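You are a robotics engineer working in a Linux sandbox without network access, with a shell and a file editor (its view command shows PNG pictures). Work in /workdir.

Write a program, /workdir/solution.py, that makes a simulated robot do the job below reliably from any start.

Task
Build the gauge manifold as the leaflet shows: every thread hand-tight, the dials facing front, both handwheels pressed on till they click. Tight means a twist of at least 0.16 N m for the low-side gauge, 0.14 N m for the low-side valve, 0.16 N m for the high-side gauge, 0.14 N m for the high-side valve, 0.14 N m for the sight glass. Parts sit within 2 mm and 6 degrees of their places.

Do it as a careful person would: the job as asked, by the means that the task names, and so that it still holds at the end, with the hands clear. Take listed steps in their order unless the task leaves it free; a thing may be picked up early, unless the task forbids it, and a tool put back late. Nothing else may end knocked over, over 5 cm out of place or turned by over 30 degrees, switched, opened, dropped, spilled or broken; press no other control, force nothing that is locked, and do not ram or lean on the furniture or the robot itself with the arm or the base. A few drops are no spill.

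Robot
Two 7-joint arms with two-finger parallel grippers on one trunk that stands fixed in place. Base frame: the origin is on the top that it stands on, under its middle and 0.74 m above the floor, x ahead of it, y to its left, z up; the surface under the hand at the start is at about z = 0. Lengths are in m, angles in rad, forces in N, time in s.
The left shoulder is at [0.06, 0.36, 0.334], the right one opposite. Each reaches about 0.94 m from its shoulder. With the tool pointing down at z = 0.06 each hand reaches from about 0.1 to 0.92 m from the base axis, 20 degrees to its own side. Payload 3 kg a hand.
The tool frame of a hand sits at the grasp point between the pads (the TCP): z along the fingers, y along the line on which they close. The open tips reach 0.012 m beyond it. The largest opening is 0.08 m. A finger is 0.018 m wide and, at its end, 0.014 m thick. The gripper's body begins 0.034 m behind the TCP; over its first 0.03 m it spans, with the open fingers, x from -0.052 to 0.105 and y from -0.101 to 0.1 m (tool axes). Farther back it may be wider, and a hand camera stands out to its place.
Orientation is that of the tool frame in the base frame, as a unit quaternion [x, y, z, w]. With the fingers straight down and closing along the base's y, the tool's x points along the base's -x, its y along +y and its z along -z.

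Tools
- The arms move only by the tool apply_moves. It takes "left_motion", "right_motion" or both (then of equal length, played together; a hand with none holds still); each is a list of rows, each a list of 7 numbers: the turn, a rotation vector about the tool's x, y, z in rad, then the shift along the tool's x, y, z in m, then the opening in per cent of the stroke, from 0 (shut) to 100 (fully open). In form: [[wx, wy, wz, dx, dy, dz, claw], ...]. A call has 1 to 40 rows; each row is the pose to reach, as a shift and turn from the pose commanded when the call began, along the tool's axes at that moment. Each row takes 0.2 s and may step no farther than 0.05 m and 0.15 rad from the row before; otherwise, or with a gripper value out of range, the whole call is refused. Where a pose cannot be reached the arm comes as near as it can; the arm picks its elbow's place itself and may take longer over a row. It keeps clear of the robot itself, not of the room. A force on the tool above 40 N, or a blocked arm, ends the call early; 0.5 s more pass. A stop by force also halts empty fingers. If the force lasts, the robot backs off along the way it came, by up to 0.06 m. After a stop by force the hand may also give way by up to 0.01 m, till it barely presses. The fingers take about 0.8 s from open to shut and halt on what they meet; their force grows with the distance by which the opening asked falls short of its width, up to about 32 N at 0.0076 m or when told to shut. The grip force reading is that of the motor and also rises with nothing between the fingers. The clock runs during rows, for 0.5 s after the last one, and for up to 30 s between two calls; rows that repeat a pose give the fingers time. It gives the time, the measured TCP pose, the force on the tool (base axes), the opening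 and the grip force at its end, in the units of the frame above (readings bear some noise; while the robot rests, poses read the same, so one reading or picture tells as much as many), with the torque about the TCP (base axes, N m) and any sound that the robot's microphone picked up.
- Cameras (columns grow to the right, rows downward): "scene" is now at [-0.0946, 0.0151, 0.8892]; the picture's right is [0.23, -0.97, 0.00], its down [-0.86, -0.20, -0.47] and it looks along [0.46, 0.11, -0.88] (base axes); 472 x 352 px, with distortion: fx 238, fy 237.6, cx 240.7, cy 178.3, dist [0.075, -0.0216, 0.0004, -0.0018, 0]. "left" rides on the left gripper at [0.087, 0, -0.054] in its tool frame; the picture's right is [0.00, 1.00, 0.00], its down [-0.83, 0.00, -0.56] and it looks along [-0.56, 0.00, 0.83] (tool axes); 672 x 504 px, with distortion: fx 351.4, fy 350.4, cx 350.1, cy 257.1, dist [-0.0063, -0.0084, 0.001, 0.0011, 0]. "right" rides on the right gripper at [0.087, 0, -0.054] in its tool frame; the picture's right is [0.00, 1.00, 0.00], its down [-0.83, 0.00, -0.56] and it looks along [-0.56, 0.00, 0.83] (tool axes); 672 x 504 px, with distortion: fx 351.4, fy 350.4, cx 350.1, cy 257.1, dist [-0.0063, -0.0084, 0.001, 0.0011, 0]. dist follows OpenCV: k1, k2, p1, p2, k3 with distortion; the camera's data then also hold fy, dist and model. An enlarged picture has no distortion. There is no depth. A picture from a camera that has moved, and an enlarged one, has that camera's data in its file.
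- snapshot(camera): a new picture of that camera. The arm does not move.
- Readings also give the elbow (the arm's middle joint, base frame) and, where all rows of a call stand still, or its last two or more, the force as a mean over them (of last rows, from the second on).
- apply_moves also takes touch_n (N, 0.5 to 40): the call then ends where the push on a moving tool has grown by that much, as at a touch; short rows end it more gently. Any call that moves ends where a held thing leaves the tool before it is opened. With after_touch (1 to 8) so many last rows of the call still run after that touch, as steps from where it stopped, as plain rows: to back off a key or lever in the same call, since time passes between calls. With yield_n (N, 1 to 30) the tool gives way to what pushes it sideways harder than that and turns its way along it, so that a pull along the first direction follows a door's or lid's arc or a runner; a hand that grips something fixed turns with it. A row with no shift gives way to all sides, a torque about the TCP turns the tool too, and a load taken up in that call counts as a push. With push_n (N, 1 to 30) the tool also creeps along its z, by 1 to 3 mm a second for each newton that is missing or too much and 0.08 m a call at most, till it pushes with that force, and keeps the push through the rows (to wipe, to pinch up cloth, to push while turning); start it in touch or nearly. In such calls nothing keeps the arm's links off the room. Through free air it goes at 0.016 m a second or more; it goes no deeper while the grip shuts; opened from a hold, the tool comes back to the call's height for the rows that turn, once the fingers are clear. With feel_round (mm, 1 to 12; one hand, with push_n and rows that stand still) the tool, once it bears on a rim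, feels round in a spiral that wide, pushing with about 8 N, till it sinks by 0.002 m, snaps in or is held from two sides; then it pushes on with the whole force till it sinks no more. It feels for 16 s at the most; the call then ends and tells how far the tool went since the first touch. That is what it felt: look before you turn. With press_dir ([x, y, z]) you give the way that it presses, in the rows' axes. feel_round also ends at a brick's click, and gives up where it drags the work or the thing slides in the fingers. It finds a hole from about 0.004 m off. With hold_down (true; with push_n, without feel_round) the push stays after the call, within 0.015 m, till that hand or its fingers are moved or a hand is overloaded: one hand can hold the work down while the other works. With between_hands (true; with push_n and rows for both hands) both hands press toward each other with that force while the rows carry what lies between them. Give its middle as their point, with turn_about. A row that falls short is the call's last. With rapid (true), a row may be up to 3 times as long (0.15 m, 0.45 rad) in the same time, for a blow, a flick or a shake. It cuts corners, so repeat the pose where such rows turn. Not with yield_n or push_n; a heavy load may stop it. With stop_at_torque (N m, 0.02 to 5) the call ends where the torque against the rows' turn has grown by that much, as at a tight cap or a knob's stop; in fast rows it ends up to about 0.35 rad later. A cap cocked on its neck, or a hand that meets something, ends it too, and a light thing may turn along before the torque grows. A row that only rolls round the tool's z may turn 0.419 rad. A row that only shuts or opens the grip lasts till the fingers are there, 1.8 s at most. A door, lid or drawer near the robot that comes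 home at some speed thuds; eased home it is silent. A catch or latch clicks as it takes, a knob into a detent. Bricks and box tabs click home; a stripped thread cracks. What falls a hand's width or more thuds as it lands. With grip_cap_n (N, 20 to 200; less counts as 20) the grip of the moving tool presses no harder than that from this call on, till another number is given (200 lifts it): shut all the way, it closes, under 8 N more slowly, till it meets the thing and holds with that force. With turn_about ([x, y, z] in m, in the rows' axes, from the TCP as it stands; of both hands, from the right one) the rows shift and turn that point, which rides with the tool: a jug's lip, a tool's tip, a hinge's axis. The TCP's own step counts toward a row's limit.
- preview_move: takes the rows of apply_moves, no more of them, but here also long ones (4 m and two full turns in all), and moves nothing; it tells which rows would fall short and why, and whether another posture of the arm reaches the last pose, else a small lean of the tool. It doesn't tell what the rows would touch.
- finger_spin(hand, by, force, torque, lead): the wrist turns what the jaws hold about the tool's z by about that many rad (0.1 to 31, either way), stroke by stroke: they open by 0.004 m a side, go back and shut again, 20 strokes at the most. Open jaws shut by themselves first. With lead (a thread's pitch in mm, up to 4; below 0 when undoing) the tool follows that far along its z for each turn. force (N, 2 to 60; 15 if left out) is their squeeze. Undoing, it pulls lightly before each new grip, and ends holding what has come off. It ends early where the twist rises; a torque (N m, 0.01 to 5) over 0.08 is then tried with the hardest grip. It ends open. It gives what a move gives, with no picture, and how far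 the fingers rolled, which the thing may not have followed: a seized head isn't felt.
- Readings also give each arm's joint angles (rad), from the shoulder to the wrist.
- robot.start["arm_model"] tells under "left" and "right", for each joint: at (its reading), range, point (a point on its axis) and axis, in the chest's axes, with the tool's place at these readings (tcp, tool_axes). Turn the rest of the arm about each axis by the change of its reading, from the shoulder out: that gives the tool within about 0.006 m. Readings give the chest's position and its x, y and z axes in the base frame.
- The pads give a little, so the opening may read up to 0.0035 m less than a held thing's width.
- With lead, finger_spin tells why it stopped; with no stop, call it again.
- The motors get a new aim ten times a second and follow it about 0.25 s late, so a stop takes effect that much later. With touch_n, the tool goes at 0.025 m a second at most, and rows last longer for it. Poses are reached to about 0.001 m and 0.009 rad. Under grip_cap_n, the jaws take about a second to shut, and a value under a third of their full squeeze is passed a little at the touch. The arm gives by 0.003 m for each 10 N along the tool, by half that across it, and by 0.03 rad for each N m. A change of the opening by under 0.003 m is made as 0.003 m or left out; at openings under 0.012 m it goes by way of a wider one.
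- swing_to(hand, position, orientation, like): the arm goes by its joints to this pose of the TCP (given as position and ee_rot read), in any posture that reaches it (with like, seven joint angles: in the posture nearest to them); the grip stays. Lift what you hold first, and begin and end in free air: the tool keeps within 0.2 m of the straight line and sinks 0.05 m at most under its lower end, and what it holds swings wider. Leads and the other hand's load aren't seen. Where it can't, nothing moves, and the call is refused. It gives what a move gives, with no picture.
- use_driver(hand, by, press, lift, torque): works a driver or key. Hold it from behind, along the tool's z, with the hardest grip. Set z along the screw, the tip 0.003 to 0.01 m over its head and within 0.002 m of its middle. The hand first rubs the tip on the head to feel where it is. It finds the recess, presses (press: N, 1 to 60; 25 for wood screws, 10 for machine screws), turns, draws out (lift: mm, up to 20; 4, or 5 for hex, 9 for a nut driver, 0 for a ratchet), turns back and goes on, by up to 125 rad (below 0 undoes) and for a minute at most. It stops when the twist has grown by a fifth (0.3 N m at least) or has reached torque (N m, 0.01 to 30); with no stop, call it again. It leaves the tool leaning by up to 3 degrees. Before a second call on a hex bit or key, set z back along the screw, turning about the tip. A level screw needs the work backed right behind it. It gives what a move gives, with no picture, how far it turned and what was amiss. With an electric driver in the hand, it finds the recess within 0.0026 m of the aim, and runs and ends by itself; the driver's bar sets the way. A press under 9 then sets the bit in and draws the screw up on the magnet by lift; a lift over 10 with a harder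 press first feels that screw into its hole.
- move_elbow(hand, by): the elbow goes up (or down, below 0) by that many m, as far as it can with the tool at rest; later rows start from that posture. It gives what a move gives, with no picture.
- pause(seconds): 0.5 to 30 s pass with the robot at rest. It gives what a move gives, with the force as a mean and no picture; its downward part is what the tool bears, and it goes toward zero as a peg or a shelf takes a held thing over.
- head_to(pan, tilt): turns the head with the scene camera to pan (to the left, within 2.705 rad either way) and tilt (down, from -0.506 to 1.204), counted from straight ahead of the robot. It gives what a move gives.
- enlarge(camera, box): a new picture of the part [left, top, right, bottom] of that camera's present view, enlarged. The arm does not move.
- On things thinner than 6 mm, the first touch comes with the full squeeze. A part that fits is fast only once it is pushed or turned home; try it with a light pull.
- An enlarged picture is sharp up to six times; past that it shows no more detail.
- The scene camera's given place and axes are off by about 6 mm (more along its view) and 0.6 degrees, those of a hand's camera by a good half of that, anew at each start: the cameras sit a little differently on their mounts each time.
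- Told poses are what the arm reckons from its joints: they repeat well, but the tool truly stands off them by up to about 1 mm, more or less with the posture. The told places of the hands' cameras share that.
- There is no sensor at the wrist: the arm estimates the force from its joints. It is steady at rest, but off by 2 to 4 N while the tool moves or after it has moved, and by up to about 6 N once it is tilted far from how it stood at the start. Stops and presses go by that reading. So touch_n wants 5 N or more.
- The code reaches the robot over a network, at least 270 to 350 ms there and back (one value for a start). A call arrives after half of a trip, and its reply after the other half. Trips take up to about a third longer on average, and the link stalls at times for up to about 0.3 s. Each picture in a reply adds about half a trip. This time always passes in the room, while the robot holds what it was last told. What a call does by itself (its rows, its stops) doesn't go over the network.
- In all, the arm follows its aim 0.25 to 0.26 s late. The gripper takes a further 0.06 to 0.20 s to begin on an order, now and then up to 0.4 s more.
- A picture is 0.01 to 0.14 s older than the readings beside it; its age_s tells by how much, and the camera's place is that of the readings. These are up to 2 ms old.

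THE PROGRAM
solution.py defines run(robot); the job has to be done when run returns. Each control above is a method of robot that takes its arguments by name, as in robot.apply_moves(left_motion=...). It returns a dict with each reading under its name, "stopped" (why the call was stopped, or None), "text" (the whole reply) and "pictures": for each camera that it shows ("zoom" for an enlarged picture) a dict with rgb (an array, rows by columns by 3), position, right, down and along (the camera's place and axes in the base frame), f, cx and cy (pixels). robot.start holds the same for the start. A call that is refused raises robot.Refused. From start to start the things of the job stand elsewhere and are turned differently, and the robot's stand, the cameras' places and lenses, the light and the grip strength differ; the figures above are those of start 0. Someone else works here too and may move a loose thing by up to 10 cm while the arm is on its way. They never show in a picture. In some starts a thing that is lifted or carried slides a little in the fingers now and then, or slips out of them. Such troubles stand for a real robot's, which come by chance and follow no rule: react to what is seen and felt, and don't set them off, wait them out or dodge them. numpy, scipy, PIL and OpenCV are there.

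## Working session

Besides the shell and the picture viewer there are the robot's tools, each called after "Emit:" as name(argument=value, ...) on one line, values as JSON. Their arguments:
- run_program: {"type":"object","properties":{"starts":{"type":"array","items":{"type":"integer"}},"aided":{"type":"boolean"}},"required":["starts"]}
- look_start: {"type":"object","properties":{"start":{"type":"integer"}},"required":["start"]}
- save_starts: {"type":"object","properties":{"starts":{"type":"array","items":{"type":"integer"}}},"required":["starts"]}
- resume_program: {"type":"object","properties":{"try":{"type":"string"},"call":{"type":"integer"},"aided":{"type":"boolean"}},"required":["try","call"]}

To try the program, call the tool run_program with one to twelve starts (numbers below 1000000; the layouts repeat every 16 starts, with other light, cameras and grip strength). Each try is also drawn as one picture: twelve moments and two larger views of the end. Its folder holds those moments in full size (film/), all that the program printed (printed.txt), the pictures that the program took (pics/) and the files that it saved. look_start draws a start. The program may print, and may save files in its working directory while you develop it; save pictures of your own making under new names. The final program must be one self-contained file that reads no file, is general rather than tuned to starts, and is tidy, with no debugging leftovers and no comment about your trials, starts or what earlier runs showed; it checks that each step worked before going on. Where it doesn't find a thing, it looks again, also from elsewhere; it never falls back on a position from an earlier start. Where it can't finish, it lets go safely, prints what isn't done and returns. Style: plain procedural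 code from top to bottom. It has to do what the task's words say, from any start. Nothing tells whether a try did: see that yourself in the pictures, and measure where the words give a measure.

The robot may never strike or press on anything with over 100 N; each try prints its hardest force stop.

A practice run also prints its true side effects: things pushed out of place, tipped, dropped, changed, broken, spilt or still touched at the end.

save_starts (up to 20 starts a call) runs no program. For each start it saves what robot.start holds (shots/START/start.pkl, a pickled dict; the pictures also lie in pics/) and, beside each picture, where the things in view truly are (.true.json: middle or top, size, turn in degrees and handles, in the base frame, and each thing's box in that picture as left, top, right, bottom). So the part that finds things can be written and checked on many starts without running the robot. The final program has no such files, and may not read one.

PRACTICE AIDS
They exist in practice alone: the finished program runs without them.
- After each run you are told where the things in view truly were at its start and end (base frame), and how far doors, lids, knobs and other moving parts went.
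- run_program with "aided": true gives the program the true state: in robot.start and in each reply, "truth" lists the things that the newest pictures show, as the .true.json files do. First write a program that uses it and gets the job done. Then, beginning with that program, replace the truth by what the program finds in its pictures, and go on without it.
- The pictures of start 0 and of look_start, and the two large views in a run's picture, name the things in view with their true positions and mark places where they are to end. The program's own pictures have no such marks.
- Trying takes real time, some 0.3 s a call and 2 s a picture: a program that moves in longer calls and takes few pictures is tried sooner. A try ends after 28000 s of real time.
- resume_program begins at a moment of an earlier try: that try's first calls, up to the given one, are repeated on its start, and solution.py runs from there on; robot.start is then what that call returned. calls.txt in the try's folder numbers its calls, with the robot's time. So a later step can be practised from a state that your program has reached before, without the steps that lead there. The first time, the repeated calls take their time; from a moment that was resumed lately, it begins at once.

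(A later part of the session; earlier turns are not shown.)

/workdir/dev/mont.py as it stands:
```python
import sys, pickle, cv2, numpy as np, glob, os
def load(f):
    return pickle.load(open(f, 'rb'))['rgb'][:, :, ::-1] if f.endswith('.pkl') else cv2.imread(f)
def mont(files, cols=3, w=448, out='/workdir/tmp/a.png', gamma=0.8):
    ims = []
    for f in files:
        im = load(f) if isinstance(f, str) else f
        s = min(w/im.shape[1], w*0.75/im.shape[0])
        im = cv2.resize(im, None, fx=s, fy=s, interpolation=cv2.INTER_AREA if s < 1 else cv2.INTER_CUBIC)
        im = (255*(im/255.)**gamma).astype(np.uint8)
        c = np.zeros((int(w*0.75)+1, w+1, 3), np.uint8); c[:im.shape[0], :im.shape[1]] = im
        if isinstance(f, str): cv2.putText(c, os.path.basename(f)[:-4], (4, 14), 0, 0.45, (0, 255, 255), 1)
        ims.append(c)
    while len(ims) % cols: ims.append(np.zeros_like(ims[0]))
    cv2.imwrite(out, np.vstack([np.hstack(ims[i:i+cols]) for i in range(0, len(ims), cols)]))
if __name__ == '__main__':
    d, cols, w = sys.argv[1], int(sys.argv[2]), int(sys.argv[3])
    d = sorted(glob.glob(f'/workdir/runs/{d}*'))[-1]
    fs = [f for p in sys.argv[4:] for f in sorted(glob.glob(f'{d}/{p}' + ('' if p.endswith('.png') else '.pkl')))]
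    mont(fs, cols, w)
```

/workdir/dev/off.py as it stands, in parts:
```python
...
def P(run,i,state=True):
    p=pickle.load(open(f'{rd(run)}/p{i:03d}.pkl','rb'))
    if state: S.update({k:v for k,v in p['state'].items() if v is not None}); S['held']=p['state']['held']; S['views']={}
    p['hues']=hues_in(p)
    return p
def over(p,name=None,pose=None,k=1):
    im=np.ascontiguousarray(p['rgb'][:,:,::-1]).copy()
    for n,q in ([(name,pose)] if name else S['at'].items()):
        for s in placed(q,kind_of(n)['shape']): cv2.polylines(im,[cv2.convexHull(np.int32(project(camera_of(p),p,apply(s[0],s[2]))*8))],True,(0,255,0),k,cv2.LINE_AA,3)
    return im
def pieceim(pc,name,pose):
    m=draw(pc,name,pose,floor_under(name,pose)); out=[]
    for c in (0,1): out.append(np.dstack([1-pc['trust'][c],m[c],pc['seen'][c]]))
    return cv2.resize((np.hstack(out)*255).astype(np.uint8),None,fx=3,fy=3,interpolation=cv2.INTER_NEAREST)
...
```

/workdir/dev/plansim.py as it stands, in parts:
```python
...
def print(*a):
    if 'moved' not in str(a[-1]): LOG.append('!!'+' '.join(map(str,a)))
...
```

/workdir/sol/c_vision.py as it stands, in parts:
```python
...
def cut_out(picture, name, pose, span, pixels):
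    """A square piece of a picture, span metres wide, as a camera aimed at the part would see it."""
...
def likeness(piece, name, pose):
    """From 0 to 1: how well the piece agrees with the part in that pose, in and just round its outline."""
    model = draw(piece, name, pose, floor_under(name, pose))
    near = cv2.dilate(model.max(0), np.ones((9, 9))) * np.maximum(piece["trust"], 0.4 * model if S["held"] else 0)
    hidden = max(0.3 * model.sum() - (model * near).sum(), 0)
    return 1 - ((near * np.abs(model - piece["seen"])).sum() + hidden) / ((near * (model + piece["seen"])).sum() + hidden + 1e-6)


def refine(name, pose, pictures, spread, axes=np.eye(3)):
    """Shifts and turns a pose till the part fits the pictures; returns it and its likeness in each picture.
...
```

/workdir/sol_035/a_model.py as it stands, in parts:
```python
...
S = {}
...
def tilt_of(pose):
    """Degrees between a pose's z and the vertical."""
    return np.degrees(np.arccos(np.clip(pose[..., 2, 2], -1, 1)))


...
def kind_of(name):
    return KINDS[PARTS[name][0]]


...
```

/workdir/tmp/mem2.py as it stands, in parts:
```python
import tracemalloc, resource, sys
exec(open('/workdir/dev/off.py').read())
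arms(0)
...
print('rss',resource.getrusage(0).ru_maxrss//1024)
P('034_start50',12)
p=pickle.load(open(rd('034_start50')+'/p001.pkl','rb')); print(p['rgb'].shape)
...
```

```bash
cd /workdir; sort -n -k1 tmp/memlog.txt | tail -2; for r in 122 109 107 111 108; do echo "=== $r"; grep -n -B6 -A3 -E '!!|REFUSED|force|blocked' runs/036_start$r/log.txt | cut -c1-250 | grep -v 'manifold is built' | head -70; done
```

```text
272 267 261 1627
353 261 260 1516
=== 122
49-[237s #116] take_stock p23 cpu 0.4
50-[249s #121] measure low-side valve p25 scores [0.95 0.95] at [0.2597 0.164  0.0105] tilt 89 ERR [-0.3  0.  -0.5] ttilt 90 tyaw 77.0 yaw 76 cpu 1.6
51-[249s #121] plan low-side valve right cost 4.7 lean 10/10 across 0.04 open 0.053 gc 3.5 goal [0.1544 0.1248 0.011 ] 90 cpu 0.6
52-[249s #121] plan low-side valve right cost 8.1 lean 10/10 across 0.04 open 0.053 gc 3.5 goal [0.1544 0.1248 0.011 ] 90 cpu 0.7
53-[270s #128] pick_up low-side valve p26 scores [0.95 0.95 0.95] w 0.0267 cpu 0.2
54-[273s #130] glance low-side valve p27 0.82 at [0.1773 0.1253 0.051 ] tilt 87 ERR [ 0.3  1.3 -1. ] ttilt 92 tyaw 20.0 yaw 5 moved [ 1.6  0.2 -0.2] cpu 0.2
55:[277s #131]   stop apply_moves {'touch_n': 6}  the force on the tool changed by as much as was asked; the  [] z 0.0153 w 0.0267 F [-1.8, 0.0, 2.4]
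56-[285s #137] measure low-side valve p29 scores [0.95 0.94] at [0.1744 0.1239 0.0115] tilt 89 ERR [ 0.4 -0.1  0.5] ttilt 90 tyaw 10.0 yaw 12 cpu 1.5
57-[285s #137] plan low-side valve right cost 2.9 lean 39/50 across 0.024 open 0.039 gc 0.1 goal [0.3054 0.1378 0.04  ] 0 cpu 0.4
58-[300s #144] pick_up low-side valve p30 scores [0.96 0.96 0.94] w 0.0242 cpu 0.2
59-[307s #147] glance low-side valve p31 0.91 at [0.3049 0.139  0.1026] tilt 2 ERR [-0.1  1.   0.6] ttilt 1 tyaw -45.0 yaw 135 moved [-0.8  0.8  0.8] cpu 0.2
60:[311s #149]   stop apply_moves {'touch_n': 6}  the force on the tool changed by as much as was asked; the  [] z 0.0677 w 0.0242 F [-1.5, 1.0, 0.0]
61-[314s #150]   stop apply_moves {'push_n': 8, 'feel_round': 4}  it sank and bears again, or is held from two sides; the com [] z 0.061 w 0.0242 F [-1.6, 0.3, 3.0]
62-[314s #151] glance low-side valve p32 0.90 at [0.3038 0.1391 0.0602] tilt 1 ERR [-1.2  1.1  1.2] ttilt 0 tyaw -45.0 yaw 135 moved [-0.7  0.5 -0.2] cpu 0.2
63-[314s #151] lower_into True depth 0.0068 off [-1.2  1. ] cpu 0.2
--
70-[428s #202] take_stock p35 cpu 0.3
71-[441s #207] measure high-side valve p37 scores [0.87 0.9 ] at [ 0.3688 -0.0993  0.0117] tilt 88 ERR [1.8 0.7 0.7] ttilt 90 tyaw 56.0 yaw 58 cpu 1.8
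72-[441s #207] plan high-side valve left cost 2.3 lean 10/10 across 0.024 open 0.039 gc 0.1 goal [0.4336 0.0393 0.011 ] 90 cpu 0.7
73-[441s #207] plan high-side valve left cost 5.4 lean 10/10 across 0.024 open 0.039 gc 0.1 goal [ 0.1272 -0.1257  0.011 ] 90 cpu 1.2
74-[464s #214] pick_up high-side valve p38 scores [0.93 0.87 0.91] w 0.0235 cpu 0.3
75-[468s #217] glance high-side valve p39 0.89 at [ 0.1451 -0.1154  0.0499] tilt 93 ERR [ 1.1  0.6 -1.1] ttilt 91 tyaw 61.0 yaw 30 moved [ 0.  -0.3 -1.3] cpu 0.2
76:[471s #218]   stop apply_moves {'touch_n': 6}  the force on the tool changed by as much as was asked; the  [] z 0.019 w 0.0235 F [0.4, -1.9, 1.7]
77-[480s #223]   SWING off left [ 1.2   0.13  0.11  2.5  -0.03  0.52 -1.28] like [ 1.46  0.07 -0.04  2.57  0.01  0.49  0.37] got [ 1.34  0.07  0.09  2.57 -0.01  0.49  0.39]
78-[480s #224] measure high-side valve p41 scores [0.91 0.89] at [ 0.1468 -0.1158  0.0117] tilt 91 ERR [1.8 0.2 0.7] ttilt 90 tyaw 30.0 yaw 23 cpu 1.9
79-[480s #224] plan high-side valve left cost 2.8 lean 41/50 across 0.024 open 0.039 gc 0.1 goal [ 0.3054 -0.0982  0.04  ] 0 cpu 0.5
80-[496s #231] pick_up high-side valve p42 scores [0.84 0.88 0.89] w 0.0241 cpu 0.3
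81-[503s #234] glance high-side valve p43 0.88 at [ 0.3045 -0.0997  0.1005] tilt 4 ERR [ 0.5 -0.7  0.5] ttilt 2 tyaw 45.0 yaw -135 moved [-0.5 -1.3 -0.2] cpu 0.2
82:[507s #236]   stop apply_moves {'touch_n': 6}  the force on the tool changed by as much as was asked; the  [] z 0.0619 w 0.0241 F [-3.9, 0.8, 1.5]
83-[507s #237] glance high-side valve p44 0.93 at [ 0.3053 -0.0989  0.0598] tilt 2 ERR [ 0.3 -0.9  0.8] ttilt 0 tyaw 45.0 yaw -135 moved [-0.2 -0.5 -0. ] cpu 0.2
84-[507s #237] lower_into True depth 0.0072 off [ 0.4 -0.3] cpu 0.2
85-[511s #240] glance high-side valve p45 0.92 at [ 0.3056 -0.0983  0.059 ] tilt 0 ERR [ 0.6 -0.3  0. ] ttilt 0 tyaw 45.0 yaw -133 moved [ 0.2 -0.2  0. ] cpu 0.1
--
91-[620s #296] take_stock p47 cpu 0.2
92-[629s #298]   SWING off right [ 0.52 -0.32  0.06  2.13  0.06  1.48  0.02] like [1.23 0.07 0.07 2.49 0.09 0.89 0.18] got [1.04 0.07 0.26 2.49 0.08 0.89 0.2 ]
93-[635s #301] measure low-side handwheel p49 scores [0.91 0.94] at [0.1555 0.0317 0.0082] tilt 0 ERR [ 0.5 -0.3  0.2] ttilt 0 tyaw -101.0 yaw -9 cpu 1.2
94-[635s #301] plan low-side handwheel right cost 0.6 lean 10/10 across 0.037 open 0.052 gc 0.1 goal [0.3054 0.1378 0.071 ] 0 cpu 0.7
95-[650s #308] pick_up low-side handwheel p50 scores [0.92 0.91 0.93] w 0.0373 cpu 0.2
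96-[654s #311] glance low-side handwheel p51 0.86 at [0.3058 0.1372 0.1147] tilt 20 ERR [-0.2  0.2 -5.3] ttilt 0 tyaw -122.0 yaw -30 moved [ 0.4  0.1 -4.9] cpu 0.1
97:[658s #313]   stop apply_moves {'touch_n': 6}  the force on the tool changed by as much as was asked; the  [] z 0.0896 w 0.0372 F [-1.7, 0.9, 1.2]
98-[658s #314] glance low-side handwheel p52 0.87 at [0.3065 0.1382 0.0785] tilt 5 ERR [-0.5 -0.8 -5.5] ttilt 21 tyaw -121.0 yaw -30 moved [0.2 0.  0. ] cpu 0.1
99-[658s #314] lower_into True depth 0.0066 off [1.8 0.8] cpu 0.1
100-[662s #317] glance low-side handwheel p53 0.80 at [0.3058 0.1387 0.0811] tilt 3 ERR [-1.2 -1.3  0.1] ttilt 21 tyaw -116.0 yaw -29 moved [0.4 0.8 6. ] cpu 0.1
101-[662s #317] plan_over low-side handwheel right sweep 0 cpu 0.1
102:[670s #320]   stop apply_moves {'touch_n': 6}  the force on the tool changed by as much as was asked; the  [] z 0.1068 w 0.0 F [-0.9, -0.5, -0.5]
103:[673s #321]   stop apply_moves {'push_n': 30}  the force on the tool passed its limit at 71 N (the reading ['heard: snap'] z 0.1022 w 0.0 F [-0.2, 1.1, -0.6]
104-[675s #323] glance low-side handwheel p54 0.88 at [0.3055 0.1379 0.0746] tilt 0 ERR [ 0.5 -0.1  0.6] ttilt 0 tyaw -113.0 yaw 2 moved [0.1 0.1 0.5] cpu 0.1
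105-[675s #323] install low-side handwheel DONE cpu 3.4
106-[681s #331] take_stock p55 cpu 0.2
107-[694s #335]   SWING off left [1.18 0.11 0.11 2.44 0.08 0.9  0.18] like [ 1.25  0.07  0.    2.58 -0.    0.49 -2.41] got [ 1.12  0.07  0.13  2.58 -0.02  0.49 -2.41]
108-[694s #336] measure high-side handwheel p57 scores [0.9  0.91] at [ 0.1681 -0.0445  0.0082] tilt 0 ERR [0.1 0.5 0.2] ttilt 0 tyaw -159.0 yaw -7 cpu 1.1
109-[694s #336] plan high-side handwheel left cost 0.5 lean 10/10 across 0.037 open 0.052 gc 0.1 goal [ 0.3054 -0.0982  0.071 ] 0 cpu 0.8
110-[711s #343] pick_up high-side handwheel p58 scores [0.91 0.9  0.91] w 0.0371 cpu 0.2
111-[714s #345] glance high-side handwheel p59 0.92 at [ 0.3063 -0.0991  0.1198] tilt 1 ERR [ 1.3 -1.1  0.8] ttilt 0 tyaw 133.0 yaw -75 moved [ 0.8 -0.6  0.5] cpu 0.1
112:[719s #347]   stop apply_moves {'touch_n': 6}  the force on the tool changed by as much as was asked; the  [] z 0.0858 w 0.0371 F [0.0, -0.4, 0.0]
113-[719s #348] glance high-side handwheel p60 0.92 at [ 0.3066 -0.099   0.0792] tilt 1 ERR [ 1.6 -1.   1.2] ttilt 1 tyaw 134.0 yaw -75 moved [ 0.9 -0.3  0.2] cpu 0.1
114-[719s #348] lower_into True depth 0.0059 off [ 1.3 -0.9] cpu 0.1
115-[722s #351] glance high-side handwheel p61 0.88 at [ 0.3052 -0.0988  0.0757] tilt 0 ERR [ 0.2 -0.8 -0.3] ttilt 0 tyaw 133.0 yaw -73 moved [-0.1 -0.6  0.6] cpu 0.1
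116-[722s #351] plan_over high-side handwheel left sweep 0 cpu 0.1
117:[730s #354]   stop apply_moves {'touch_n': 6}  the force on the tool changed by as much as was asked; the  [] z 0.0959 w 0.0 F [0.0, 0.6, 2.6]
118-[734s #355]   stop apply_moves {'push_n': 30} None ['heard: snap'] z 0.0947 w 0.0 F [-5.8, 11.5, 31.2]
119-[736s #357] glance high-side handwheel p62 0.89 at [ 0.3054 -0.0986  0.0745] tilt 0 ERR [ 0.4 -0.6  0.5] ttilt 0 tyaw 133.0 yaw -2 moved [-0.  -0.4  0.4] cpu 0.1
120-[736s #357] install high-side handwheel DONE cpu 3.3
--
144-[950s #462] glance high-side gauge p78 0.98 at [ 0.361  -0.1756  0.0536] tilt 0 ERR [ 1.  -0.6 -0.4] ttilt 1 tyaw 90.0 yaw 180 moved [ 0.1 -0.  -1. ] cpu 0.6
145-[950s #462] lower_into True depth 0.0084 off [ 0.5 -0.3] cpu 0.6
146-[955s #465] glance high-side gauge p79 0.98 at [ 0.3606 -0.1751  0.0522] tilt 1 ERR [-0.4 -1.1  0.2] ttilt 0 tyaw 90.0 yaw 178 moved [ 0.2  0.1 -2.8] cpu 0.1
147-[955s #465] plan high-side gauge left cost 0.4 lean 1/0 across 0.026 open 0.044 gc 0.0 goal [ 0.3054 -0.0322  0.04  ] 0 cpu 0.4
148-[967s #472] pick_up high-side gauge p80 scores [0.98 0.98] w 0.0262 cpu 0.2
149-[973s #475] glance high-side gauge p81 0.98 at [ 0.305  -0.0323  0.125 ] tilt 1 ERR [-0.   0.7 -1. ] ttilt 0 tyaw -88.0 yaw 1 moved [-0.  -0.2 -1.1] cpu 0.7
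=== 109
34-[115s #53] plan high-side gauge left cost 4.4 lean 11/10 across 0.063 open 0.080 gc 0.8 goal [ 0.1599 -0.0092  0.0132] 90 cpu 1.1
35-[115s #53] take_stock p15 cpu 0.4
36-[141s #58] measure sight glass p17 scores [0.95 0.92] at [ 0.295  -0.2685  0.0119] tilt 0 ERR [ 0.  -0.5  0.9] ttilt 0 tyaw -24.0 yaw -4 cpu 1.5
37-[141s #58] plan sight glass left cost 0.7 lean 10/10 across 0.028 open 0.043 gc 0.1 goal [0.3049 0.0198 0.041 ] 0 cpu 0.7
38-[157s #65] pick_up sight glass p18 scores [0.95 0.95 0.92] w 0.0264 cpu 0.3
39-[163s #67] glance sight glass p19 0.91 at [0.303  0.0193 0.0899] tilt 3 ERR [-2.  -0.7 -1.1] ttilt 0 tyaw -170.0 yaw -150 moved [-1.9 -0.4 -2.2] cpu 0.1
40:[167s #69]   stop apply_moves {'touch_n': 6}  the force on the tool changed by as much as was asked; the  [] z 0.0648 w 0.0261 F [0.7, -1.2, -1.4]
41-[167s #70] glance sight glass p20 0.89 at [0.3033 0.0197 0.0509] tilt 3 ERR [-1.7 -0.3 -0.1] ttilt 0 tyaw -169.0 yaw -150 moved [-0.7 -0.2  0. ] cpu 0.1
42-[167s #70] lower_into True depth 0.0061 off [-0.9 -0.1] cpu 0.1
43-[171s #73] glance sight glass p21 0.96 at [0.3048 0.0196 0.0514] tilt 0 ERR [-0.2 -0.4  0.4] ttilt 0 tyaw -169.0 yaw -150 moved [-0.  -0.2 -0.6] cpu 0.1
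--
50-[257s #112] take_stock p23 cpu 0.4
51-[271s #117] measure low-side valve p25 scores [0.95 0.95] at [0.3665 0.0457 0.0108] tilt 91 ERR [-0.5 -0.3 -0.2] ttilt 90 tyaw 153.0 yaw 154 cpu 1.6
52-[271s #117] plan low-side valve right cost 1.3 lean 10/10 across 0.024 open 0.039 gc 0.1 goal [0.2108 0.0648 0.011 ] 90 cpu 0.8
53-[271s #117] plan low-side valve left cost 5.4 lean 10/10 across 0.024 open 0.039 gc 0.1 goal [ 0.1417 -0.1107  0.011 ] 90 cpu 1.4
54-[300s #127] pick_up low-side valve p26 scores [0.93 0.94 0.95] w 0.0234 cpu 0.3
55-[305s #130] glance low-side valve p27 0.92 at [ 0.1593 -0.1004  0.0489] tilt 91 ERR [-0.7 -0.4 -0.1] ttilt 90 tyaw -176.0 yaw 30 moved [-0.1 -0.1 -2.1] cpu 0.2
56:[308s #131]   stop apply_moves {'touch_n': 6}  the force on the tool changed by as much as was asked; the  [] z 0.0197 w 0.0234 F [1.4, -1.9, -1.2]
57-[317s #137] measure low-side valve p29 scores [0.95 0.95] at [ 0.1614 -0.1004  0.0122] tilt 90 ERR [ 0.4 -0.4  1.2] ttilt 90 tyaw 30.0 yaw 31 cpu 1.9
58-[317s #137] plan low-side valve left cost 3.1 lean 40/50 across 0.024 open 0.039 gc 0.1 goal [0.3048 0.1378 0.04  ] 0 cpu 0.5
59-[336s #145] pick_up low-side valve p30 scores [0.96 0.95 0.95] w 0.0241 cpu 0.3
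60-[345s #148] glance low-side valve p31 0.92 at [0.3042 0.1383 0.1019] tilt 2 ERR [ 0.2 -0.7  0.9] ttilt 0 tyaw -45.0 yaw 135 moved [-0.8  0.6  1.1] cpu 0.1
61:[350s #150]   stop apply_moves {'touch_n': 6}  the force on the tool changed by as much as was asked; the  [] z 0.061 w 0.0241 F [0.7, 0.7, -1.1]
62-[350s #151] glance low-side valve p32 0.87 at [0.3035 0.1386 0.0609] tilt 1 ERR [-1.5  0.6  1.9] ttilt 0 tyaw -44.0 yaw 135 moved [-0.8  0.7  0.4] cpu 0.2
63-[350s #151] lower_into True depth 0.0061 off [-1.   0.5] cpu 0.2
64-[354s #154] glance low-side valve p33 0.95 at [0.3048 0.1377 0.0597] tilt 0 ERR [-0.2 -0.3  0.7] ttilt 0 tyaw -44.0 yaw 136 moved [-0.  -0.   0.7] cpu 0.2
--
70-[511s #248] take_stock p35 cpu 0.3
71-[527s #254] measure high-side valve p37 scores [0.92 0.67] at [ 0.0911 -0.0377  0.0139] tilt 88 ERR [ 2.1 -1.7  2.9] ttilt 90 tyaw 111.0 yaw 137 cpu 1.7
72-[527s #254] plan high-side valve left cost 1.8 lean 22/20 across 0.024 open 0.039 gc 0.1 goal [ 0.1704 -0.0821  0.011 ] 90 cpu 0.7
73-[527s #254] plan high-side valve left cost 6.3 lean 22/20 across 0.024 open 0.039 gc 0.1 goal [ 0.1417 -0.1107  0.011 ] 90 cpu 2.1
74-[550s #261] pick_up high-side valve p38 scores [0.85 0.91 0.68] w 0.0238 cpu 0.3
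75-[554s #264] glance high-side valve p39 0.89 at [ 0.1612 -0.0996  0.0502] tilt 91 ERR [ 0.2 -0.6  1.2] ttilt 92 tyaw 27.0 yaw 30 moved [ 1.4  0.3 -1. ] cpu 0.2
76:[557s #265]   stop apply_moves {'touch_n': 6}  the force on the tool changed by as much as was asked; the  [] z 0.0195 w 0.0238 F [0.3, -1.7, -0.5]
77-[566s #271] measure high-side valve p41 scores [0.9  0.94] at [ 0.1601 -0.1002  0.0119] tilt 88 ERR [ 1.1 -0.2  0.9] ttilt 90 tyaw 31.0 yaw 32 cpu 1.6
78-[566s #271] plan high-side valve left cost 2.9 lean 38/50 across 0.024 open 0.039 gc 0.1 goal [ 0.3049 -0.0982  0.04  ] 0 cpu 0.6
79-[582s #278] pick_up high-side valve p42 scores [0.9  0.91 0.94] w 0.0241 cpu 0.2
80-[588s #281] glance high-side valve p43 0.90 at [ 0.3041 -0.0996  0.1008] tilt 3 ERR [ 0.1 -0.6  0.8] ttilt 2 tyaw 45.0 yaw -135 moved [-1.4 -1.6 -0.5] cpu 0.2
81:[593s #283]   stop apply_moves {'touch_n': 6}  the force on the tool changed by as much as was asked; the  [] z 0.069 w 0.0241 F [-1.4, -0.8, -1.4]
82-[596s #284]   stop apply_moves {'push_n': 8, 'feel_round': 4}  it sank and bears again, or is held from two sides; the com [] z 0.062 w 0.0241 F [0.1, -1.8, -0.8]
83-[596s #285] glance high-side valve p44 0.91 at [ 0.3041 -0.0991  0.0606] tilt 1 ERR [-0.9 -1.1  1.6] ttilt 0 tyaw 45.0 yaw -135 moved [ 0.1 -0.1  0.8] cpu 0.2
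84-[596s #285] lower_into True depth 0.0064 off [-0.5 -0.5] cpu 0.2
--
90-[689s #324] install high-side valve DONE cpu 15.8
91-[694s #332] take_stock p47 cpu 0.2
92-[709s #337] measure low-side handwheel p49 scores [0.91 0.93] at [0.1495 0.1272 0.0083] tilt 0 ERR [-0.5  0.2  0.3] ttilt 0 tyaw -100.0 yaw 5 cpu 1.1
93-[709s #337] plan low-side handwheel right cost 0.5 lean 0/0 across 0.037 open 0.052 gc 0.1 goal [0.3048 0.1378 0.071 ] 0 cpu 0.6
94-[724s #344] pick_up low-side handwheel p50 scores [0.92 0.91 0.93] w 0.037 cpu 0.2
95-[727s #347] glance low-side handwheel p51 0.85 at [0.3067 0.1387 0.1155] tilt 21 ERR [ 0.7 -0.3 -4.5] ttilt 0 tyaw -136.0 yaw -30 moved [ 1.1  0.5 -3.6] cpu 0.1
96:[732s #349]   stop apply_moves {'touch_n': 6}  the force on the tool changed by as much as was asked; the  [] z 0.0931 w 0.037 F [0.8, 0.8, 0.9]
97-[737s #350]   stop apply_moves {'push_n': 8, 'feel_round': 4}  it sank and bears again, or is held from two sides; the com [] z 0.0879 w 0.037 F [2.6, 1.3, 1.6]
98-[737s #351] glance low-side handwheel p52 0.88 at [0.3065 0.1386 0.0766] tilt 6 ERR [-0.5 -0.4 -4.4] ttilt 21 tyaw -135.0 yaw -29 moved [ 0.2  0.  -0.6] cpu 0.1
99-[737s #351] lower_into True depth 0.0085 off [2.4 1.2] cpu 0.1
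100-[740s #354] glance low-side handwheel p53 0.84 at [0.3056 0.1382 0.0808] tilt 3 ERR [-1.4 -0.8 -0.2] ttilt 21 tyaw -135.0 yaw -35 moved [0.7 0.4 5.7] cpu 0.1
101-[740s #354] plan_over low-side handwheel right sweep 0 cpu 0.1
< truncated lines 131-223 >
...0.3 -0.5] ttilt 1 tyaw 115.0 yaw 45 moved [ 0.7 -0.4  0.3] cpu 0.1
36:[165s #71]   stop apply_moves {'touch_n': 6}  the force on the tool changed by as much as was asked; the  [] z 0.0625 w 0.0268 F [1.6, 0.6, 0.4]
37-[165s #72] glance sight glass p20 0.95 at [0.3551 0.0706 0.0511] tilt 2 ERR [0.1 0.6 0.1] ttilt 0 tyaw 115.0 yaw 45 moved [-0.1  0.7  0.2] cpu 0.1
38-[165s #72] lower_into True depth 0.0059 off [0.5 0.2] cpu 0.1
39-[169s #75] glance sight glass p21 0.94 at [0.3549 0.0705 0.0509] tilt 0 ERR [-0.1  0.5 -0.1] ttilt 0 tyaw 115.0 yaw 42 moved [ 0.3 -0.3 -1.1] cpu 0.1
--
44-[252s #110] screw_in sight glass turned 3.25 cpu 0.7
45-[252s #110] install sight glass DONE cpu 4.3
46-[258s #118] take_stock p23 cpu 0.4
47-[271s #123] measure low-side valve p25 scores [0.94 0.92] at [0.4452 0.0837 0.0104] tilt 88 ERR [-0.8  0.7 -0.6] ttilt 90 tyaw 1.0 yaw 5 cpu 1.6
48-[271s #123] plan low-side valve left cost 0.4 lean 2/0 across 0.024 open 0.039 gc 0.1 goal [ 0.1614 -0.0897  0.011 ] 90 cpu 0.6
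49-[271s #123] plan low-side valve left cost 3.1 lean 2/0 across 0.024 open 0.039 gc 0.1 goal [ 0.1691 -0.061   0.011 ] 90 cpu 0.8
50:[290s #128] !! low-side valve - the fingers did not close on it as they should
51-[300s #138] take_stock p27 cpu 0.7
52-[314s #143] measure low-side valve p29 scores [0.94 0.96] at [0.4329 0.0084 0.0114] tilt 89 ERR [-0.1  0.4  0.4] ttilt 90 tyaw 0.0 yaw 1 cpu 1.6
53-[314s #143] plan low-side valve right cost 1.7 lean 10/10 across 0.024 open 0.039 gc 0.1 goal [0.4465 0.0453 0.011 ] 90 cpu 0.8
54-[314s #143] plan low-side valve left cost 5.4 lean 10/10 across 0.024 open 0.039 gc 0.1 goal [ 0.1691 -0.061   0.011 ] 90 cpu 2.1
55-[346s #153] pick_up low-side valve p30 scores [0.92 0.95 0.91] w 0.0236 cpu 0.3
56-[349s #156] glance low-side valve p31 0.95 at [ 0.1799 -0.0783  0.0506] tilt 91 ERR [-0.1 -0.3 -1.4] ttilt 90 tyaw -122.0 yaw -60 moved [ 0.4  0.3 -0.2] cpu 0.2
57:[352s #157]   stop apply_moves {'touch_n': 6}  the force on the tool changed by as much as was asked; the  [] z 0.0177 w 0.0236 F [1.1, -1.1, -1.2]
58-[365s #163] measure low-side valve p33 scores [0.9  0.92] at [ 0.1782 -0.0791  0.0098] tilt 89 ERR [-0.8 -0.1 -1.2] ttilt 90 tyaw -60.0 yaw -57 cpu 1.6
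59-[365s #163] plan low-side valve left cost 3.0 lean 39/50 across 0.024 open 0.039 gc 0.1 goal [0.3547 0.1888 0.04  ] 0 cpu 0.5
60:[380s #170] !! low-side valve - it slipped out of the fingers
61-[386s #179] take_stock p35 cpu 0.6
62-[400s #184] measure low-side valve p37 scores [0.94 0.93] at [ 0.1498 -0.0977  0.0098] tilt 92 ERR [-0.2  0.3 -1.2] ttilt 90 tyaw -150.0 yaw -58 cpu 1.5
63-[400s #184] plan low-side valve left cost 4.1 lean 42/50 across 0.024 open 0.039 gc 0.1 goal [0.3547 0.1888 0.04  ] 0 cpu 0.4
64-[416s #191] pick_up low-side valve p38 scores [0.93 0.95 0.92] w 0.0243 cpu 0.2
65-[423s #194] glance low-side valve p39 0.87 at [0.3535 0.1886 0.1013] tilt 2 ERR [-2.5  0.6  1.3] ttilt 2 tyaw 75.0 yaw 135 moved [-1.2 -0.1  0. ] cpu 0.1
66:[427s #196]   stop apply_moves {'touch_n': 6}  the force on the tool changed by as much as was asked; the  [] z 0.0691 w 0.0243 F [3.9, 0.9, -1.2]
67-[432s #197]   stop apply_moves {'push_n': 8, 'feel_round': 4}  it sank and bears again, or is held from two sides; the com [] z 0.0613 w 0.0243 F [4.6, -0.3, -0.9]
68-[432s #198] glance low-side valve p40 0.90 at [0.3519 0.1885 0.0606] tilt 1 ERR [-3.1  0.5  1.6] ttilt 0 tyaw 75.0 yaw 135 moved [-0.5  0.1  0.9] cpu 0.2
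69-[432s #198] lower_into True depth 0.0064 off [-2.6 -0.5] cpu 0.2
--
75-[533s #239] install low-side valve DONE cpu 4.6
76-[539s #247] take_stock p43 cpu 0.3
77-[552s #252] measure high-side valve p45 scores [0.91 0.96] at [0.2505 0.1522 0.0116] tilt 85 ERR [-0.5  0.2  0.6] ttilt 90 tyaw -179.0 yaw -177 cpu 1.7
78-[552s #252] plan high-side valve right cost 2.3 lean 35/50 across 0.024 open 0.039 gc 0.1 goal [ 0.3546 -0.0472  0.04  ] 0 cpu 0.5
79-[567s #259] pick_up high-side valve p46 scores [0.9  0.91 0.96] w 0.0243 cpu 0.3
80-[572s #262] glance high-side valve p47 0.90 at [ 0.3534 -0.0481  0.1016] tilt 0 ERR [-0.6 -0.1  0.6] ttilt 5 tyaw 45.0 yaw -135 moved [-0.8 -1.3  0.3] cpu 0.2
81:[576s #264]   stop apply_moves {'touch_n': 6}  the force on the tool changed by as much as was asked; the  [] z 0.0684 w 0.0243 F [1.7, -0.8, 1.6]
82-[581s #265]   stop apply_moves {'push_n': 8, 'feel_round': 4}  it sank and bears again, or is held from two sides; the com [] z 0.0608 w 0.0243 F [2.9, -1.8, 2.5]
83-[581s #266] glance high-side valve p48 0.88 at [ 0.3538 -0.0493  0.0605] tilt 2 ERR [-1.2 -1.3  1.5] ttilt 0 tyaw 45.0 yaw -135 moved [-0.3 -0.2  0.7] cpu 0.2
84-[581s #266] lower_into True depth 0.0065 off [-0.5 -1.7] cpu 0.2
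--
90-[732s #352] install high-side valve DONE cpu 4.7
91-[738s #360] take_stock p51 cpu 0.2
92-[753s #365] measure low-side handwheel p53 scores [0.91 0.93] at [0.1312 0.1225 0.0081] tilt 0 ERR [0.2 0.5 0.1] ttilt 0 tyaw -162.0 yaw -7 cpu 1.1
93-[753s #365] plan low-side handwheel right cost 0.5 lean 0/0 across 0.037 open 0.052 gc 0.1 goal [0.3547 0.1888 0.071 ] 0 cpu 0.6
94-[769s #372] pick_up low-side handwheel p54 scores [0.92 0.91 0.93] w 0.0372 cpu 0.2
95-[773s #375] glance low-side handwheel p55 0.89 at [0.355  0.1889 0.1191] tilt 3 ERR [ 0.  -0.1  0.1] ttilt 0 tyaw 160.0 yaw -45 moved [ 0.7 -0.   0.1] cpu 0.1
96:[777s #377]   stop apply_moves {'touch_n': 6}  the force on the tool changed by as much as was asked; the  [] z 0.0909 w 0.0372 F [1.3, 1.2, 0.1]
97-[789s #378]   stop apply_moves {'push_n': 8, 'feel_round': 4}  it sank and bears again, or is held from two sides; the com [] z 0.083 w 0.0372 F [1.1, 0.7, 1.6]
98-[789s #379] glance low-side handwheel p56 0.88 at [0.3564 0.188  0.0763] tilt 3 ERR [1.4 0.  0.3] ttilt 0 tyaw 160.0 yaw -45 moved [1.2 0.3 0.6] cpu 0.1
99-[789s #379] lower_into True depth 0.0088 off [ 2.1 -0.7] cpu 0.1
100-[792s #382] glance low-side handwheel p57 0.90 at [0.3548 0.1881 0.076 ] tilt 0 ERR [-0.2  0.1 -0. ] ttilt 0 tyaw 160.0 yaw -48 moved [ 0.2 -0.7  0.9] cpu 0.1
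101-[792s #382] plan_over low-side handwheel right sweep 0 cpu 0.1
102:[800s #385]   stop apply_moves {'touch_n': 6}  the force on the tool changed by as much as was asked; the  [] z 0.0962 w 0.0 F [0.0, 2.1, 0.7]
103-[804s #386]   stop apply_moves {'push_n': 30} None ['heard: snap'] z 0.095 w 0.0 F [-7.0, -9.5, 31.7]
104-[806s #388] glance low-side handwheel p58 0.90 at [0.3549 0.1883 0.0747] tilt 1 ERR [-0.1  0.3  0.7] ttilt 0 tyaw 160.0 yaw -2 moved [ 0.2 -0.5  0.6] cpu 0.1
105-[806s #388] install low-side handwheel DONE cpu 3.3
106-[812s #396] take_stock p59 cpu 0.2
107-[826s #401] measure high-side handwheel p61 scores [0.92 0.93] at [0.2092 0.0204 0.0083] tilt 0 ERR [0.2 0.4 0.3] ttilt 0 tyaw 59.0 yaw 7 cpu 1.1
108-[826s #401] plan high-side handwheel right cost 0.7 lean 10/10 across 0.037 open 0.052 gc 0.1 goal [ 0.3546 -0.0472  0.071 ] 0 cpu 0.8
109-[844s #408] pick_up high-side handwheel p62 scores [0.92 0.92 0.93] w 0.0376 cpu 0.2
110-[846s #410] glance high-side handwheel p63 0.91 at [ 0.3546 -0.0481  0.1197] tilt 0 ERR [ 0.6 -1.1  0.7] ttilt 0 tyaw 111.0 yaw 60 moved [-0.2 -1.   0.9] cpu 0.1
=== 108
50-[228s #106] install sight glass DONE cpu 4.7
51-[233s #114] take_stock p23 cpu 0.4
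52-[244s #119] measure low-side valve p25 scores [0.95 0.95] at [0.2581 0.2039 0.0114] tilt 88 ERR [ 0.1 -0.1  0.4] ttilt 90 tyaw -156.0 yaw -157 cpu 1.6
53-[244s #119] plan low-side valve right cost 2.5 lean 38/50 across 0.024 open 0.039 gc 0.1 goal [0.3553 0.1881 0.04  ] 0 cpu 0.6
54-[260s #126] pick_up low-side valve p26 scores [0.95 0.95 0.94] w 0.0244 cpu 0.3
55-[266s #129] glance low-side valve p27 0.91 at [0.3546 0.1894 0.1023] tilt 1 ERR [-0.4  0.4  1.3] ttilt 2 tyaw -45.0 yaw 135 moved [-1.   0.9  1.3] cpu 0.2
56:[270s #131]   stop apply_moves {'touch_n': 6}  the force on the tool changed by as much as was asked; the  [] z 0.0609 w 0.0244 F [0.3, -2.0, -0.5]
57-[270s #132] glance low-side valve p28 0.88 at [0.3541 0.1887 0.0605] tilt 2 ERR [-0.9  0.7  1.5] ttilt 0 tyaw -45.0 yaw 135 moved [-0.6  0.7 -0.3] cpu 0.2
58-[270s #132] lower_into True depth 0.0065 off [-0.8  0.1] cpu 0.2
59-[274s #135] glance low-side valve p29 0.94 at [0.3553 0.1882 0.0605] tilt 0 ERR [0.3 0.2 1.5] ttilt 0 tyaw -45.0 yaw 134 moved [-0.   0.1  1.5] cpu 0.2
--
64-[358s #171] install low-side valve DONE cpu 4.6
65-[364s #179] take_stock p31 cpu 0.3
66-[377s #184] measure high-side valve p33 scores [0.91 0.94] at [0.2877 0.0762 0.0119] tilt 87 ERR [-0.3  0.2  0.9] ttilt 90 tyaw -153.0 yaw -150 cpu 1.5
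67-[377s #184] plan high-side valve right cost 2.5 lean 37/50 across 0.024 open 0.039 gc 0.7 goal [ 0.3551 -0.0479  0.04  ] 0 cpu 0.6
68-[393s #191] pick_up high-side valve p34 scores [0.92 0.91 0.95] w 0.0244 cpu 0.2
69-[399s #194] glance high-side valve p35 0.90 at [ 0.3542 -0.0485  0.1011] tilt 1 ERR [ 0.2 -0.5  1.1] ttilt 3 tyaw 45.0 yaw -135 moved [-1.3 -1.1  0.3] cpu 0.2
70:[403s #196]   stop apply_moves {'touch_n': 6}  the force on the tool changed by as much as was asked; the  [] z 0.0737 w 0.0244 F [-0.1, -1.4, -0.3]
71-[408s #197]   stop apply_moves {'push_n': 8, 'feel_round': 4}  it sank and bears again, or is held from two sides; the com [] z 0.066 w 0.0241 F [-0.3, -0.7, -0.1]
72-[408s #198] glance high-side valve p36 0.93 at [ 0.3537 -0.0495  0.0604] tilt 2 ERR [-1.3 -1.5  1.4] ttilt 0 tyaw 42.0 yaw -135 moved [0.4 0.1 1.3] cpu 0.2
73-[408s #198] lower_into True depth 0.0066 off [-0.9 -1. ] cpu 0.2
--
79-[493s #237] install high-side valve DONE cpu 4.5
80-[498s #245] take_stock p39 cpu 0.2
81-[509s #250] measure low-side handwheel p41 scores [0.91 0.92] at [0.2039 0.087  0.0083] tilt 0 ERR [-0.1 -0.   0.3] ttilt 0 tyaw -69.0 yaw -8 cpu 1.0
82-[509s #250] plan low-side handwheel right cost 0.3 lean 0/0 across 0.037 open 0.052 gc 0.1 goal [0.3553 0.1881 0.071 ] 0 cpu 0.7
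83-[522s #257] pick_up low-side handwheel p42 scores [0.92 0.91 0.92] w 0.0376 cpu 0.2
84-[524s #259] glance low-side handwheel p43 0.93 at [0.3558 0.1869 0.1198] tilt 2 ERR [ 0.8 -1.1  0.8] ttilt 0 tyaw -90.0 yaw -30 moved [ 0.2 -0.5  1.5] cpu 0.1
85:[528s #261]   stop apply_moves {'touch_n': 6}  the force on the tool changed by as much as was asked; the  [] z 0.0911 w 0.0376 F [-0.3, 0.4, -0.3]
86-[532s #262]   stop apply_moves {'push_n': 8, 'feel_round': 4}  it sank and bears again, or is held from two sides; the com [] z 0.0821 w 0.0376 F [-1.2, -2.1, 0.1]
87-[532s #263] glance low-side handwheel p44 0.94 at [0.3559 0.1867 0.0767] tilt 1 ERR [ 0.9 -1.3  0.7] ttilt 0 tyaw -90.0 yaw -30 moved [ 0.8 -1.2  0.5] cpu 0.1
88-[532s #263] lower_into True depth 0.0084 off [ 0.7 -1.6] cpu 0.1
89-[535s #266] glance low-side handwheel p45 0.90 at [0.3553 0.1878 0.0763] tilt 0 ERR [ 0.3 -0.2  0.3] ttilt 0 tyaw -90.0 yaw -33 moved [-0.  -0.4  1.2] cpu 0.1
90-[535s #266] plan_over low-side handwheel right sweep 0 cpu 0.2
91:[542s #269]   stop apply_moves {'touch_n': 6}  the force on the tool changed by as much as was asked; the  [] z 0.0959 w 0.0 F [0.8, -2.2, -1.1]
92-[546s #270]   stop apply_moves {'push_n': 30} None ['heard: snap'] z 0.0949 w 0.0 F [-6.8, -14.3, 28.6]
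93-[548s #272] glance low-side handwheel p46 0.90 at [0.3552 0.1875 0.0749] tilt 0 ERR [ 0.2 -0.5  0.9] ttilt 0 tyaw -90.0 yaw 1 moved [-0.1 -0.6  0.8] cpu 0.1
94-[548s #272] install low-side handwheel DONE cpu 3.2
95-[554s #280] take_stock p47 cpu 0.2
96-[565s #284]   SWING off left [1.06 0.21 0.08 2.31 0.02 0.93 0.09] like [ 1.03  0.08  0.04  2.57 -0.01  0.48 -1.54] got [ 0.87  0.08  0.2   2.58 -0.04  0.48 -1.52]
97-[565s #285] measure high-side handwheel p49 scores [0.91 0.92] at [ 0.2464 -0.0517  0.008 ] tilt 0 ERR [0.4 1.3 0. ] ttilt 0 tyaw 85.0 yaw 8 cpu 1.1
98-[565s #285] plan high-side handwheel left cost 0.3 lean 0/0 across 0.037 open 0.052 gc 0.1 goal [ 0.3551 -0.0479  0.071 ] 0 cpu 0.8
99-[579s #292] pick_up high-side handwheel p50 scores [0.92 0.91 0.93] w 0.0378 cpu 0.2
100-[580s #294] glance high-side handwheel p51 0.93 at [ 0.3564 -0.0469  0.1197] tilt 2 ERR [1.4 1.1 0.7] ttilt 0 tyaw 92.0 yaw 15 moved [0.4 1.  0.7] cpu 0.1
101:[584s #296]   stop apply_moves {'touch_n': 6}  the force on the tool changed by as much as was asked; the  [] z 0.092 w 0.0378 F [0.1, -1.8, 1.6]
102-[590s #297]   stop apply_moves {'push_n': 8, 'feel_round': 4}  it sank and bears again, or is held from two sides; the com [] z 0.0824 w 0.0378 F [0.0, -1.8, 2.0]
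103-[590s #298] glance high-side handwheel p52 0.94 at [ 0.3569 -0.0457  0.0766] tilt 0 ERR [1.9 2.3 0.6] ttilt 1 tyaw 92.0 yaw 15 moved [0.6 0.3 0.9] cpu 0.1
104-[590s #298] lower_into True depth 0.0085 off [1.9 2.2] cpu 0.1
105-[593s #301] glance high-side handwheel p53 0.89 at [ 0.3554 -0.0475  0.0748] tilt 0 ERR [ 0.4  0.5 -1.2] ttilt 0 tyaw 92.0 yaw 9 moved [ 0.3  0.4 -0.3] cpu 0.1
106-[593s #301] plan_over high-side handwheel left sweep 0 cpu 0.1
107:[600s #304]   stop apply_moves {'touch_n': 6}  the force on the tool changed by as much as was asked; the  [] z 0.096 w 0.0 F [0.1, -1.1, 1.8]
108-[604s #305]   stop apply_moves {'push_n': 30} None ['heard: snap'] z 0.0947 w 0.0 F [-7.9, 8.4, 31.5]
109-[606s #307] glance high-side handwheel p54 0.89 at [ 0.3552 -0.0474  0.0739] tilt 0 ERR [ 0.2  0.6 -0.1] ttilt 0 tyaw 92.0 yaw -2 moved [ 0.1  0.5 -0.2] cpu 0.1
110-[606s #307] install high-side handwheel DONE cpu 3.3
--
115-[643s #329] glance low-side gauge p58 0.98 at [0.41   0.2652 0.0544] tilt 0 ERR [-1.  -1.8  0.4] ttilt 3 tyaw -13.0 yaw 75 moved [-0.1  0.  -0.2] cpu 0.6
116-[643s #329] lower_into True depth 0.0076 off [0.  0.2] cpu 0.7
117-[647s #332] glance low-side gauge p59 0.98 at [0.4103 0.2651 0.0505] tilt 0 ERR [-0.7  0.1 -1.5] ttilt 0 tyaw -13.0 yaw 76 moved [-0.  -0.  -4.5] cpu 0.1
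118-[647s #332] plan low-side gauge right cost 0.9 lean 0/0 across 0.026 open 0.044 gc 0.0 goal [0.3552 0.1221 0.04  ] 0 cpu 0.3
119-[668s #342] pick_up low-side gauge p60 scores [0.99 0.98] w 0.026 cpu 0.2
120-[672s #345] glance low-side gauge p61 0.98 at [0.3544 0.1228 0.1267] tilt 1 ERR [ 0.4  0.8 -1.3] ttilt 0 tyaw -89.0 yaw 1 moved [-0.   0.2  0.6] cpu 0.7
121:[677s #347]   stop apply_moves {'touch_n': 6}  the force on the tool changed by as much as was asked; the  [] z 0.1178 w 0.026 F [-1.3, -1.1, -2.5]
122-[677s #348] glance low-side gauge p62 0.97 at [0.3553 0.1222 0.0841] tilt 0 ERR [ 0.3  0.2 -0.9] ttilt 0 tyaw -89.0 yaw 1 moved [-0.   0.2  0.2] cpu 0.7
123-[677s #348] lower_into True depth 0.0079 off [0.3 0.4] cpu 0.7
124-[681s #351] glance low-side gauge p63 0.99 at [0.3552 0.1221 0.0849] tilt 0 ERR [ 0.2  0.1 -0.1] ttilt 0 tyaw -89.0 yaw 1 moved [ 0.  -0.  -0.1] cpu 0.1
--
130-[774s #390] install low-side gauge DONE cpu 10.9
131-[785s #398] take_stock p67 cpu 0.1
132-[785s #398] plan high-side gauge right cost 5.7 lean 10/10 across 0.063 open 0.080 gc 2.1 goal [0.1802 0.1913 0.0132] 90 cpu 1.5
133-[785s #398] plan high-side gauge right cost 7.9 lean 10/10 across 0.063 open 0.080 gc 2.1 goal [0.1802 0.1163 0.0132] 90 cpu 1.6
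```

```bash
cd /workdir && for r in 122 109 107 111 108 103; do echo "=== $r"; grep -n -E '!!|REFUSED|passed its limit|blocked' runs/036_start$r/log.txt | cut -c1-220; done; grep -h -B7 'passed its limit' runs/036_start107/log.txt | cut -c1-200
cat > tmp/q.py <<'E'
exec(open('/workdir/dev/off.py').read())
ims=[]
for run,i in (('036_start122',51),('036_start109',51),('034_start50',43),('036_start108',43)):
    p=P(run,i); h=S['held']; n=h['name']; T=p['tools'][h['hand']]; pose=T@h['pose']
    q,sc=refine(n,pose,[p],[0.0015,0.0003,0.002,0.01,0.08,0.01],T[:3,:3])
    pc=cut_out(p,n,pose,1.15*kind_of(n)['size'],80)
    print(run,sc,likeness(pc,n,pose),tilt_of(pose),tilt_of(q))
    a=cv2.resize(over(p,n,q),(320,240)); b=cv2.resize(over(p,n,pose),(320,240))
    ims.append(np.hstack([b,a,pieceim(pc,n,pose)]))
cv2.imwrite('/workdir/tmp/a.png',np.vstack(ims))
E
python tmp/q.py
```

```text
=== 122
103:[673s #321]   stop apply_moves {'push_n': 30}  the force on the tool passed its limit at 71 N (the reading ['heard: snap'] z 0.1022 w 0.0 F [-0.2, 1.1, -0.6]
161:[1090s #523] !! The gauge manifold is built.
=== 109
103:[750s #358]   stop apply_moves {'push_n': 30}  the force on the tool passed its limit at 40 N (the reading [] z 0.1044 w 0.0 F [0.4, 0.3, 1.0]
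105:[752s #360] !! low-side handwheel - it did not click
154:[1042s #511] !! high-side gauge - the hand could not get to it
183:[1290s #620] !! The gauge manifold is built.
=== 107
51:[277s #128] !! low-side valve - it is no longer where it was
71:[514s #262]   REFUSED swing_to was refused: it found no way there; nothing moved from [ 1.312  0.185 -0.209  2.625 -2.466 -0.267 -2.848] [0.1229 0.0593 0.0892] to [ 1.0596 -0.053  -0.1423  2.5895 -2.5203  0.0094 -1.74
72:[519s #264]   REFUSED swing_to was refused: it found no way there; nothing moved from [ 1.07  -0.052 -0.157  2.59  -2.505  0.007 -1.765] [0.2702 0.0015 0.1743] to [1.2056 0.5181 0.0789 2.1501 0.0408 0.3081 1.2329] [ 0
73:[519s #264]   REFUSED swing_to was refused: it found no way there; nothing moved from [ 1.07  -0.052 -0.157  2.59  -2.505  0.007 -1.765] [0.2702 0.0015 0.1743] to [ 1.1326  0.2326 -0.0317  2.3698 -1.2397  0.1588 -0.25
80:[567s #288]   stop apply_moves {'touch_n': 6}  the force on the tool passed its limit at 40 N (the reading [] z 0.061 w 0.0241 F [-3.1, 0.6, 0.8]
134:[902s #486]   stop apply_moves {'push_n': 8, 'feel_round': 4}  the force on the tool passed its limit at 56 N (the reading [] z 0.1183 w 0.026 F [-0.3, 1.4, -0.1]
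159:[1134s #595] !! The gauge manifold is built.
=== 111
50:[290s #128] !! low-side valve - the fingers did not close on it as they should
60:[380s #170] !! low-side valve - it slipped out of the fingers
123:[896s #439] !! low-side gauge - it slipped out of the fingers
129:[939s #461]   REFUSED swing_to was refused: it found no way there; nothing moved from [ 0.079  0.204  0.047  2.26  -0.361  1.127 -0.356] [0.51   0.3553 0.1607] to [-0.3185  0.237   0.1705  2.5624  0.9887  1.1792 -2.7
181:[1392s #655] !! The gauge manifold is built.
=== 108
158:[1016s #496] !! The gauge manifold is built.
=== 103
157:[1066s #526] !! The gauge manifold is built.
[519s #264]   REFUSED swing_to was refused: it found no way there; nothing moved from [ 1.07  -0.052 -0.157  2.59  -2.505  0.007 -1.765] [0.2702 0.0015 0.1743] to [ 1.1326  0.2326 -0.0317  2.3698 -1.2
[531s #269] glance high-side valve p38 0.88 at [ 0.2439 -0.1512  0.0471] tilt 94 ERR [-2.1 -0.2  0.1] ttilt 92 tyaw -94.0 yaw 161 moved [-1.1 -0.5 -4.4] cpu 0.2
[534s #270]   stop apply_moves {'touch_n': 6}  the force on the tool changed by as much as was asked; the  [] z 0.0249 w 0.0213 F [-2.1, 0.1, 0.6]
[542s #276] measure high-side valve p40 scores [0.92 0.94] at [ 0.2461 -0.1461  0.0119] tilt 90 ERR [-0.9 -1.1  0.9] ttilt 90 tyaw 180.0 yaw 177 cpu 1.6
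[542s #276] plan high-side valve left cost 2.8 lean 40/50 across 0.024 open 0.039 gc 0.1 goal [0.2546 0.0013 0.04  ] 0 cpu 0.4
[557s #283] pick_up high-side valve p41 scores [0.9  0.91 0.94] w 0.0241 cpu 0.2
[562s #286] glance high-side valve p42 0.86 at [0.2544 0.0003 0.1016] tilt 2 ERR [ 0.4 -0.7  0.6] ttilt 0 tyaw 46.0 yaw -135 moved [-0.4 -0.7  0.8] cpu 0.2
[567s #288]   stop apply_moves {'touch_n': 6}  the force on the tool passed its limit at 40 N (the reading [] z 0.061 w 0.0241 F [-3.1, 0.6, 0.8]
--
[873s #470] glance low-side gauge p65 0.99 at [0.3092 0.3149 0.0542] tilt 0 ERR [ 0.2  0.9 -0.8] ttilt 0 tyaw -120.0 yaw -30 moved [0.1 0.1 0. ] cpu 0.7
[873s #470] lower_into True depth 0.0078 off [-0.5  0.5] cpu 0.7
[877s #473] glance low-side gauge p66 0.98 at [0.3095 0.3143 0.0519] tilt 0 ERR [ 0.5  0.3 -0.1] ttilt 0 tyaw -120.0 yaw -32 moved [-0.1  0.  -3.1] cpu 0.1
[877s #473] plan low-side gauge right cost 0.3 lean 10/10 across 0.026 open 0.044 gc 0.0 goal [0.2546 0.1713 0.04  ] 0 cpu 0.3
[889s #480] pick_up low-side gauge p67 scores [0.99 0.99] w 0.0262 cpu 0.2
[893s #483] glance low-side gauge p68 0.98 at [0.2543 0.1721 0.1259] tilt 0 ERR [-0.7  1.1 -1.1] ttilt 0 tyaw -88.0 yaw 1 moved [0.  0.4 0.2] cpu 0.7
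[898s #485]   stop apply_moves {'touch_n': 6}  the force on the tool changed by as much as was asked; the  [] z 0.125 w 0.026 F [-1.5, 0.8, 3.5]
[902s #486]   stop apply_moves {'push_n': 8, 'feel_round': 4}  the force on the tool passed its limit at 56 N (the reading [] z 0.1183 w 0.026 F [-0.3, 1.4, -0.1]
036_start122 [np.float32(0.8613454)] 0.7850601 0.21557391915889146 20.352423388852618
036_start109 [np.float32(0.8498067)] 0.8185192 0.16210984738171105 21.108053736865386
034_start50 [np.float32(0.8497683)] 0.81207865 0.1146355493058455 22.44420868458009
036_start108 [np.float32(0.93143845)] 0.9025057 0.25626420128131966 1.8930362719652125
```

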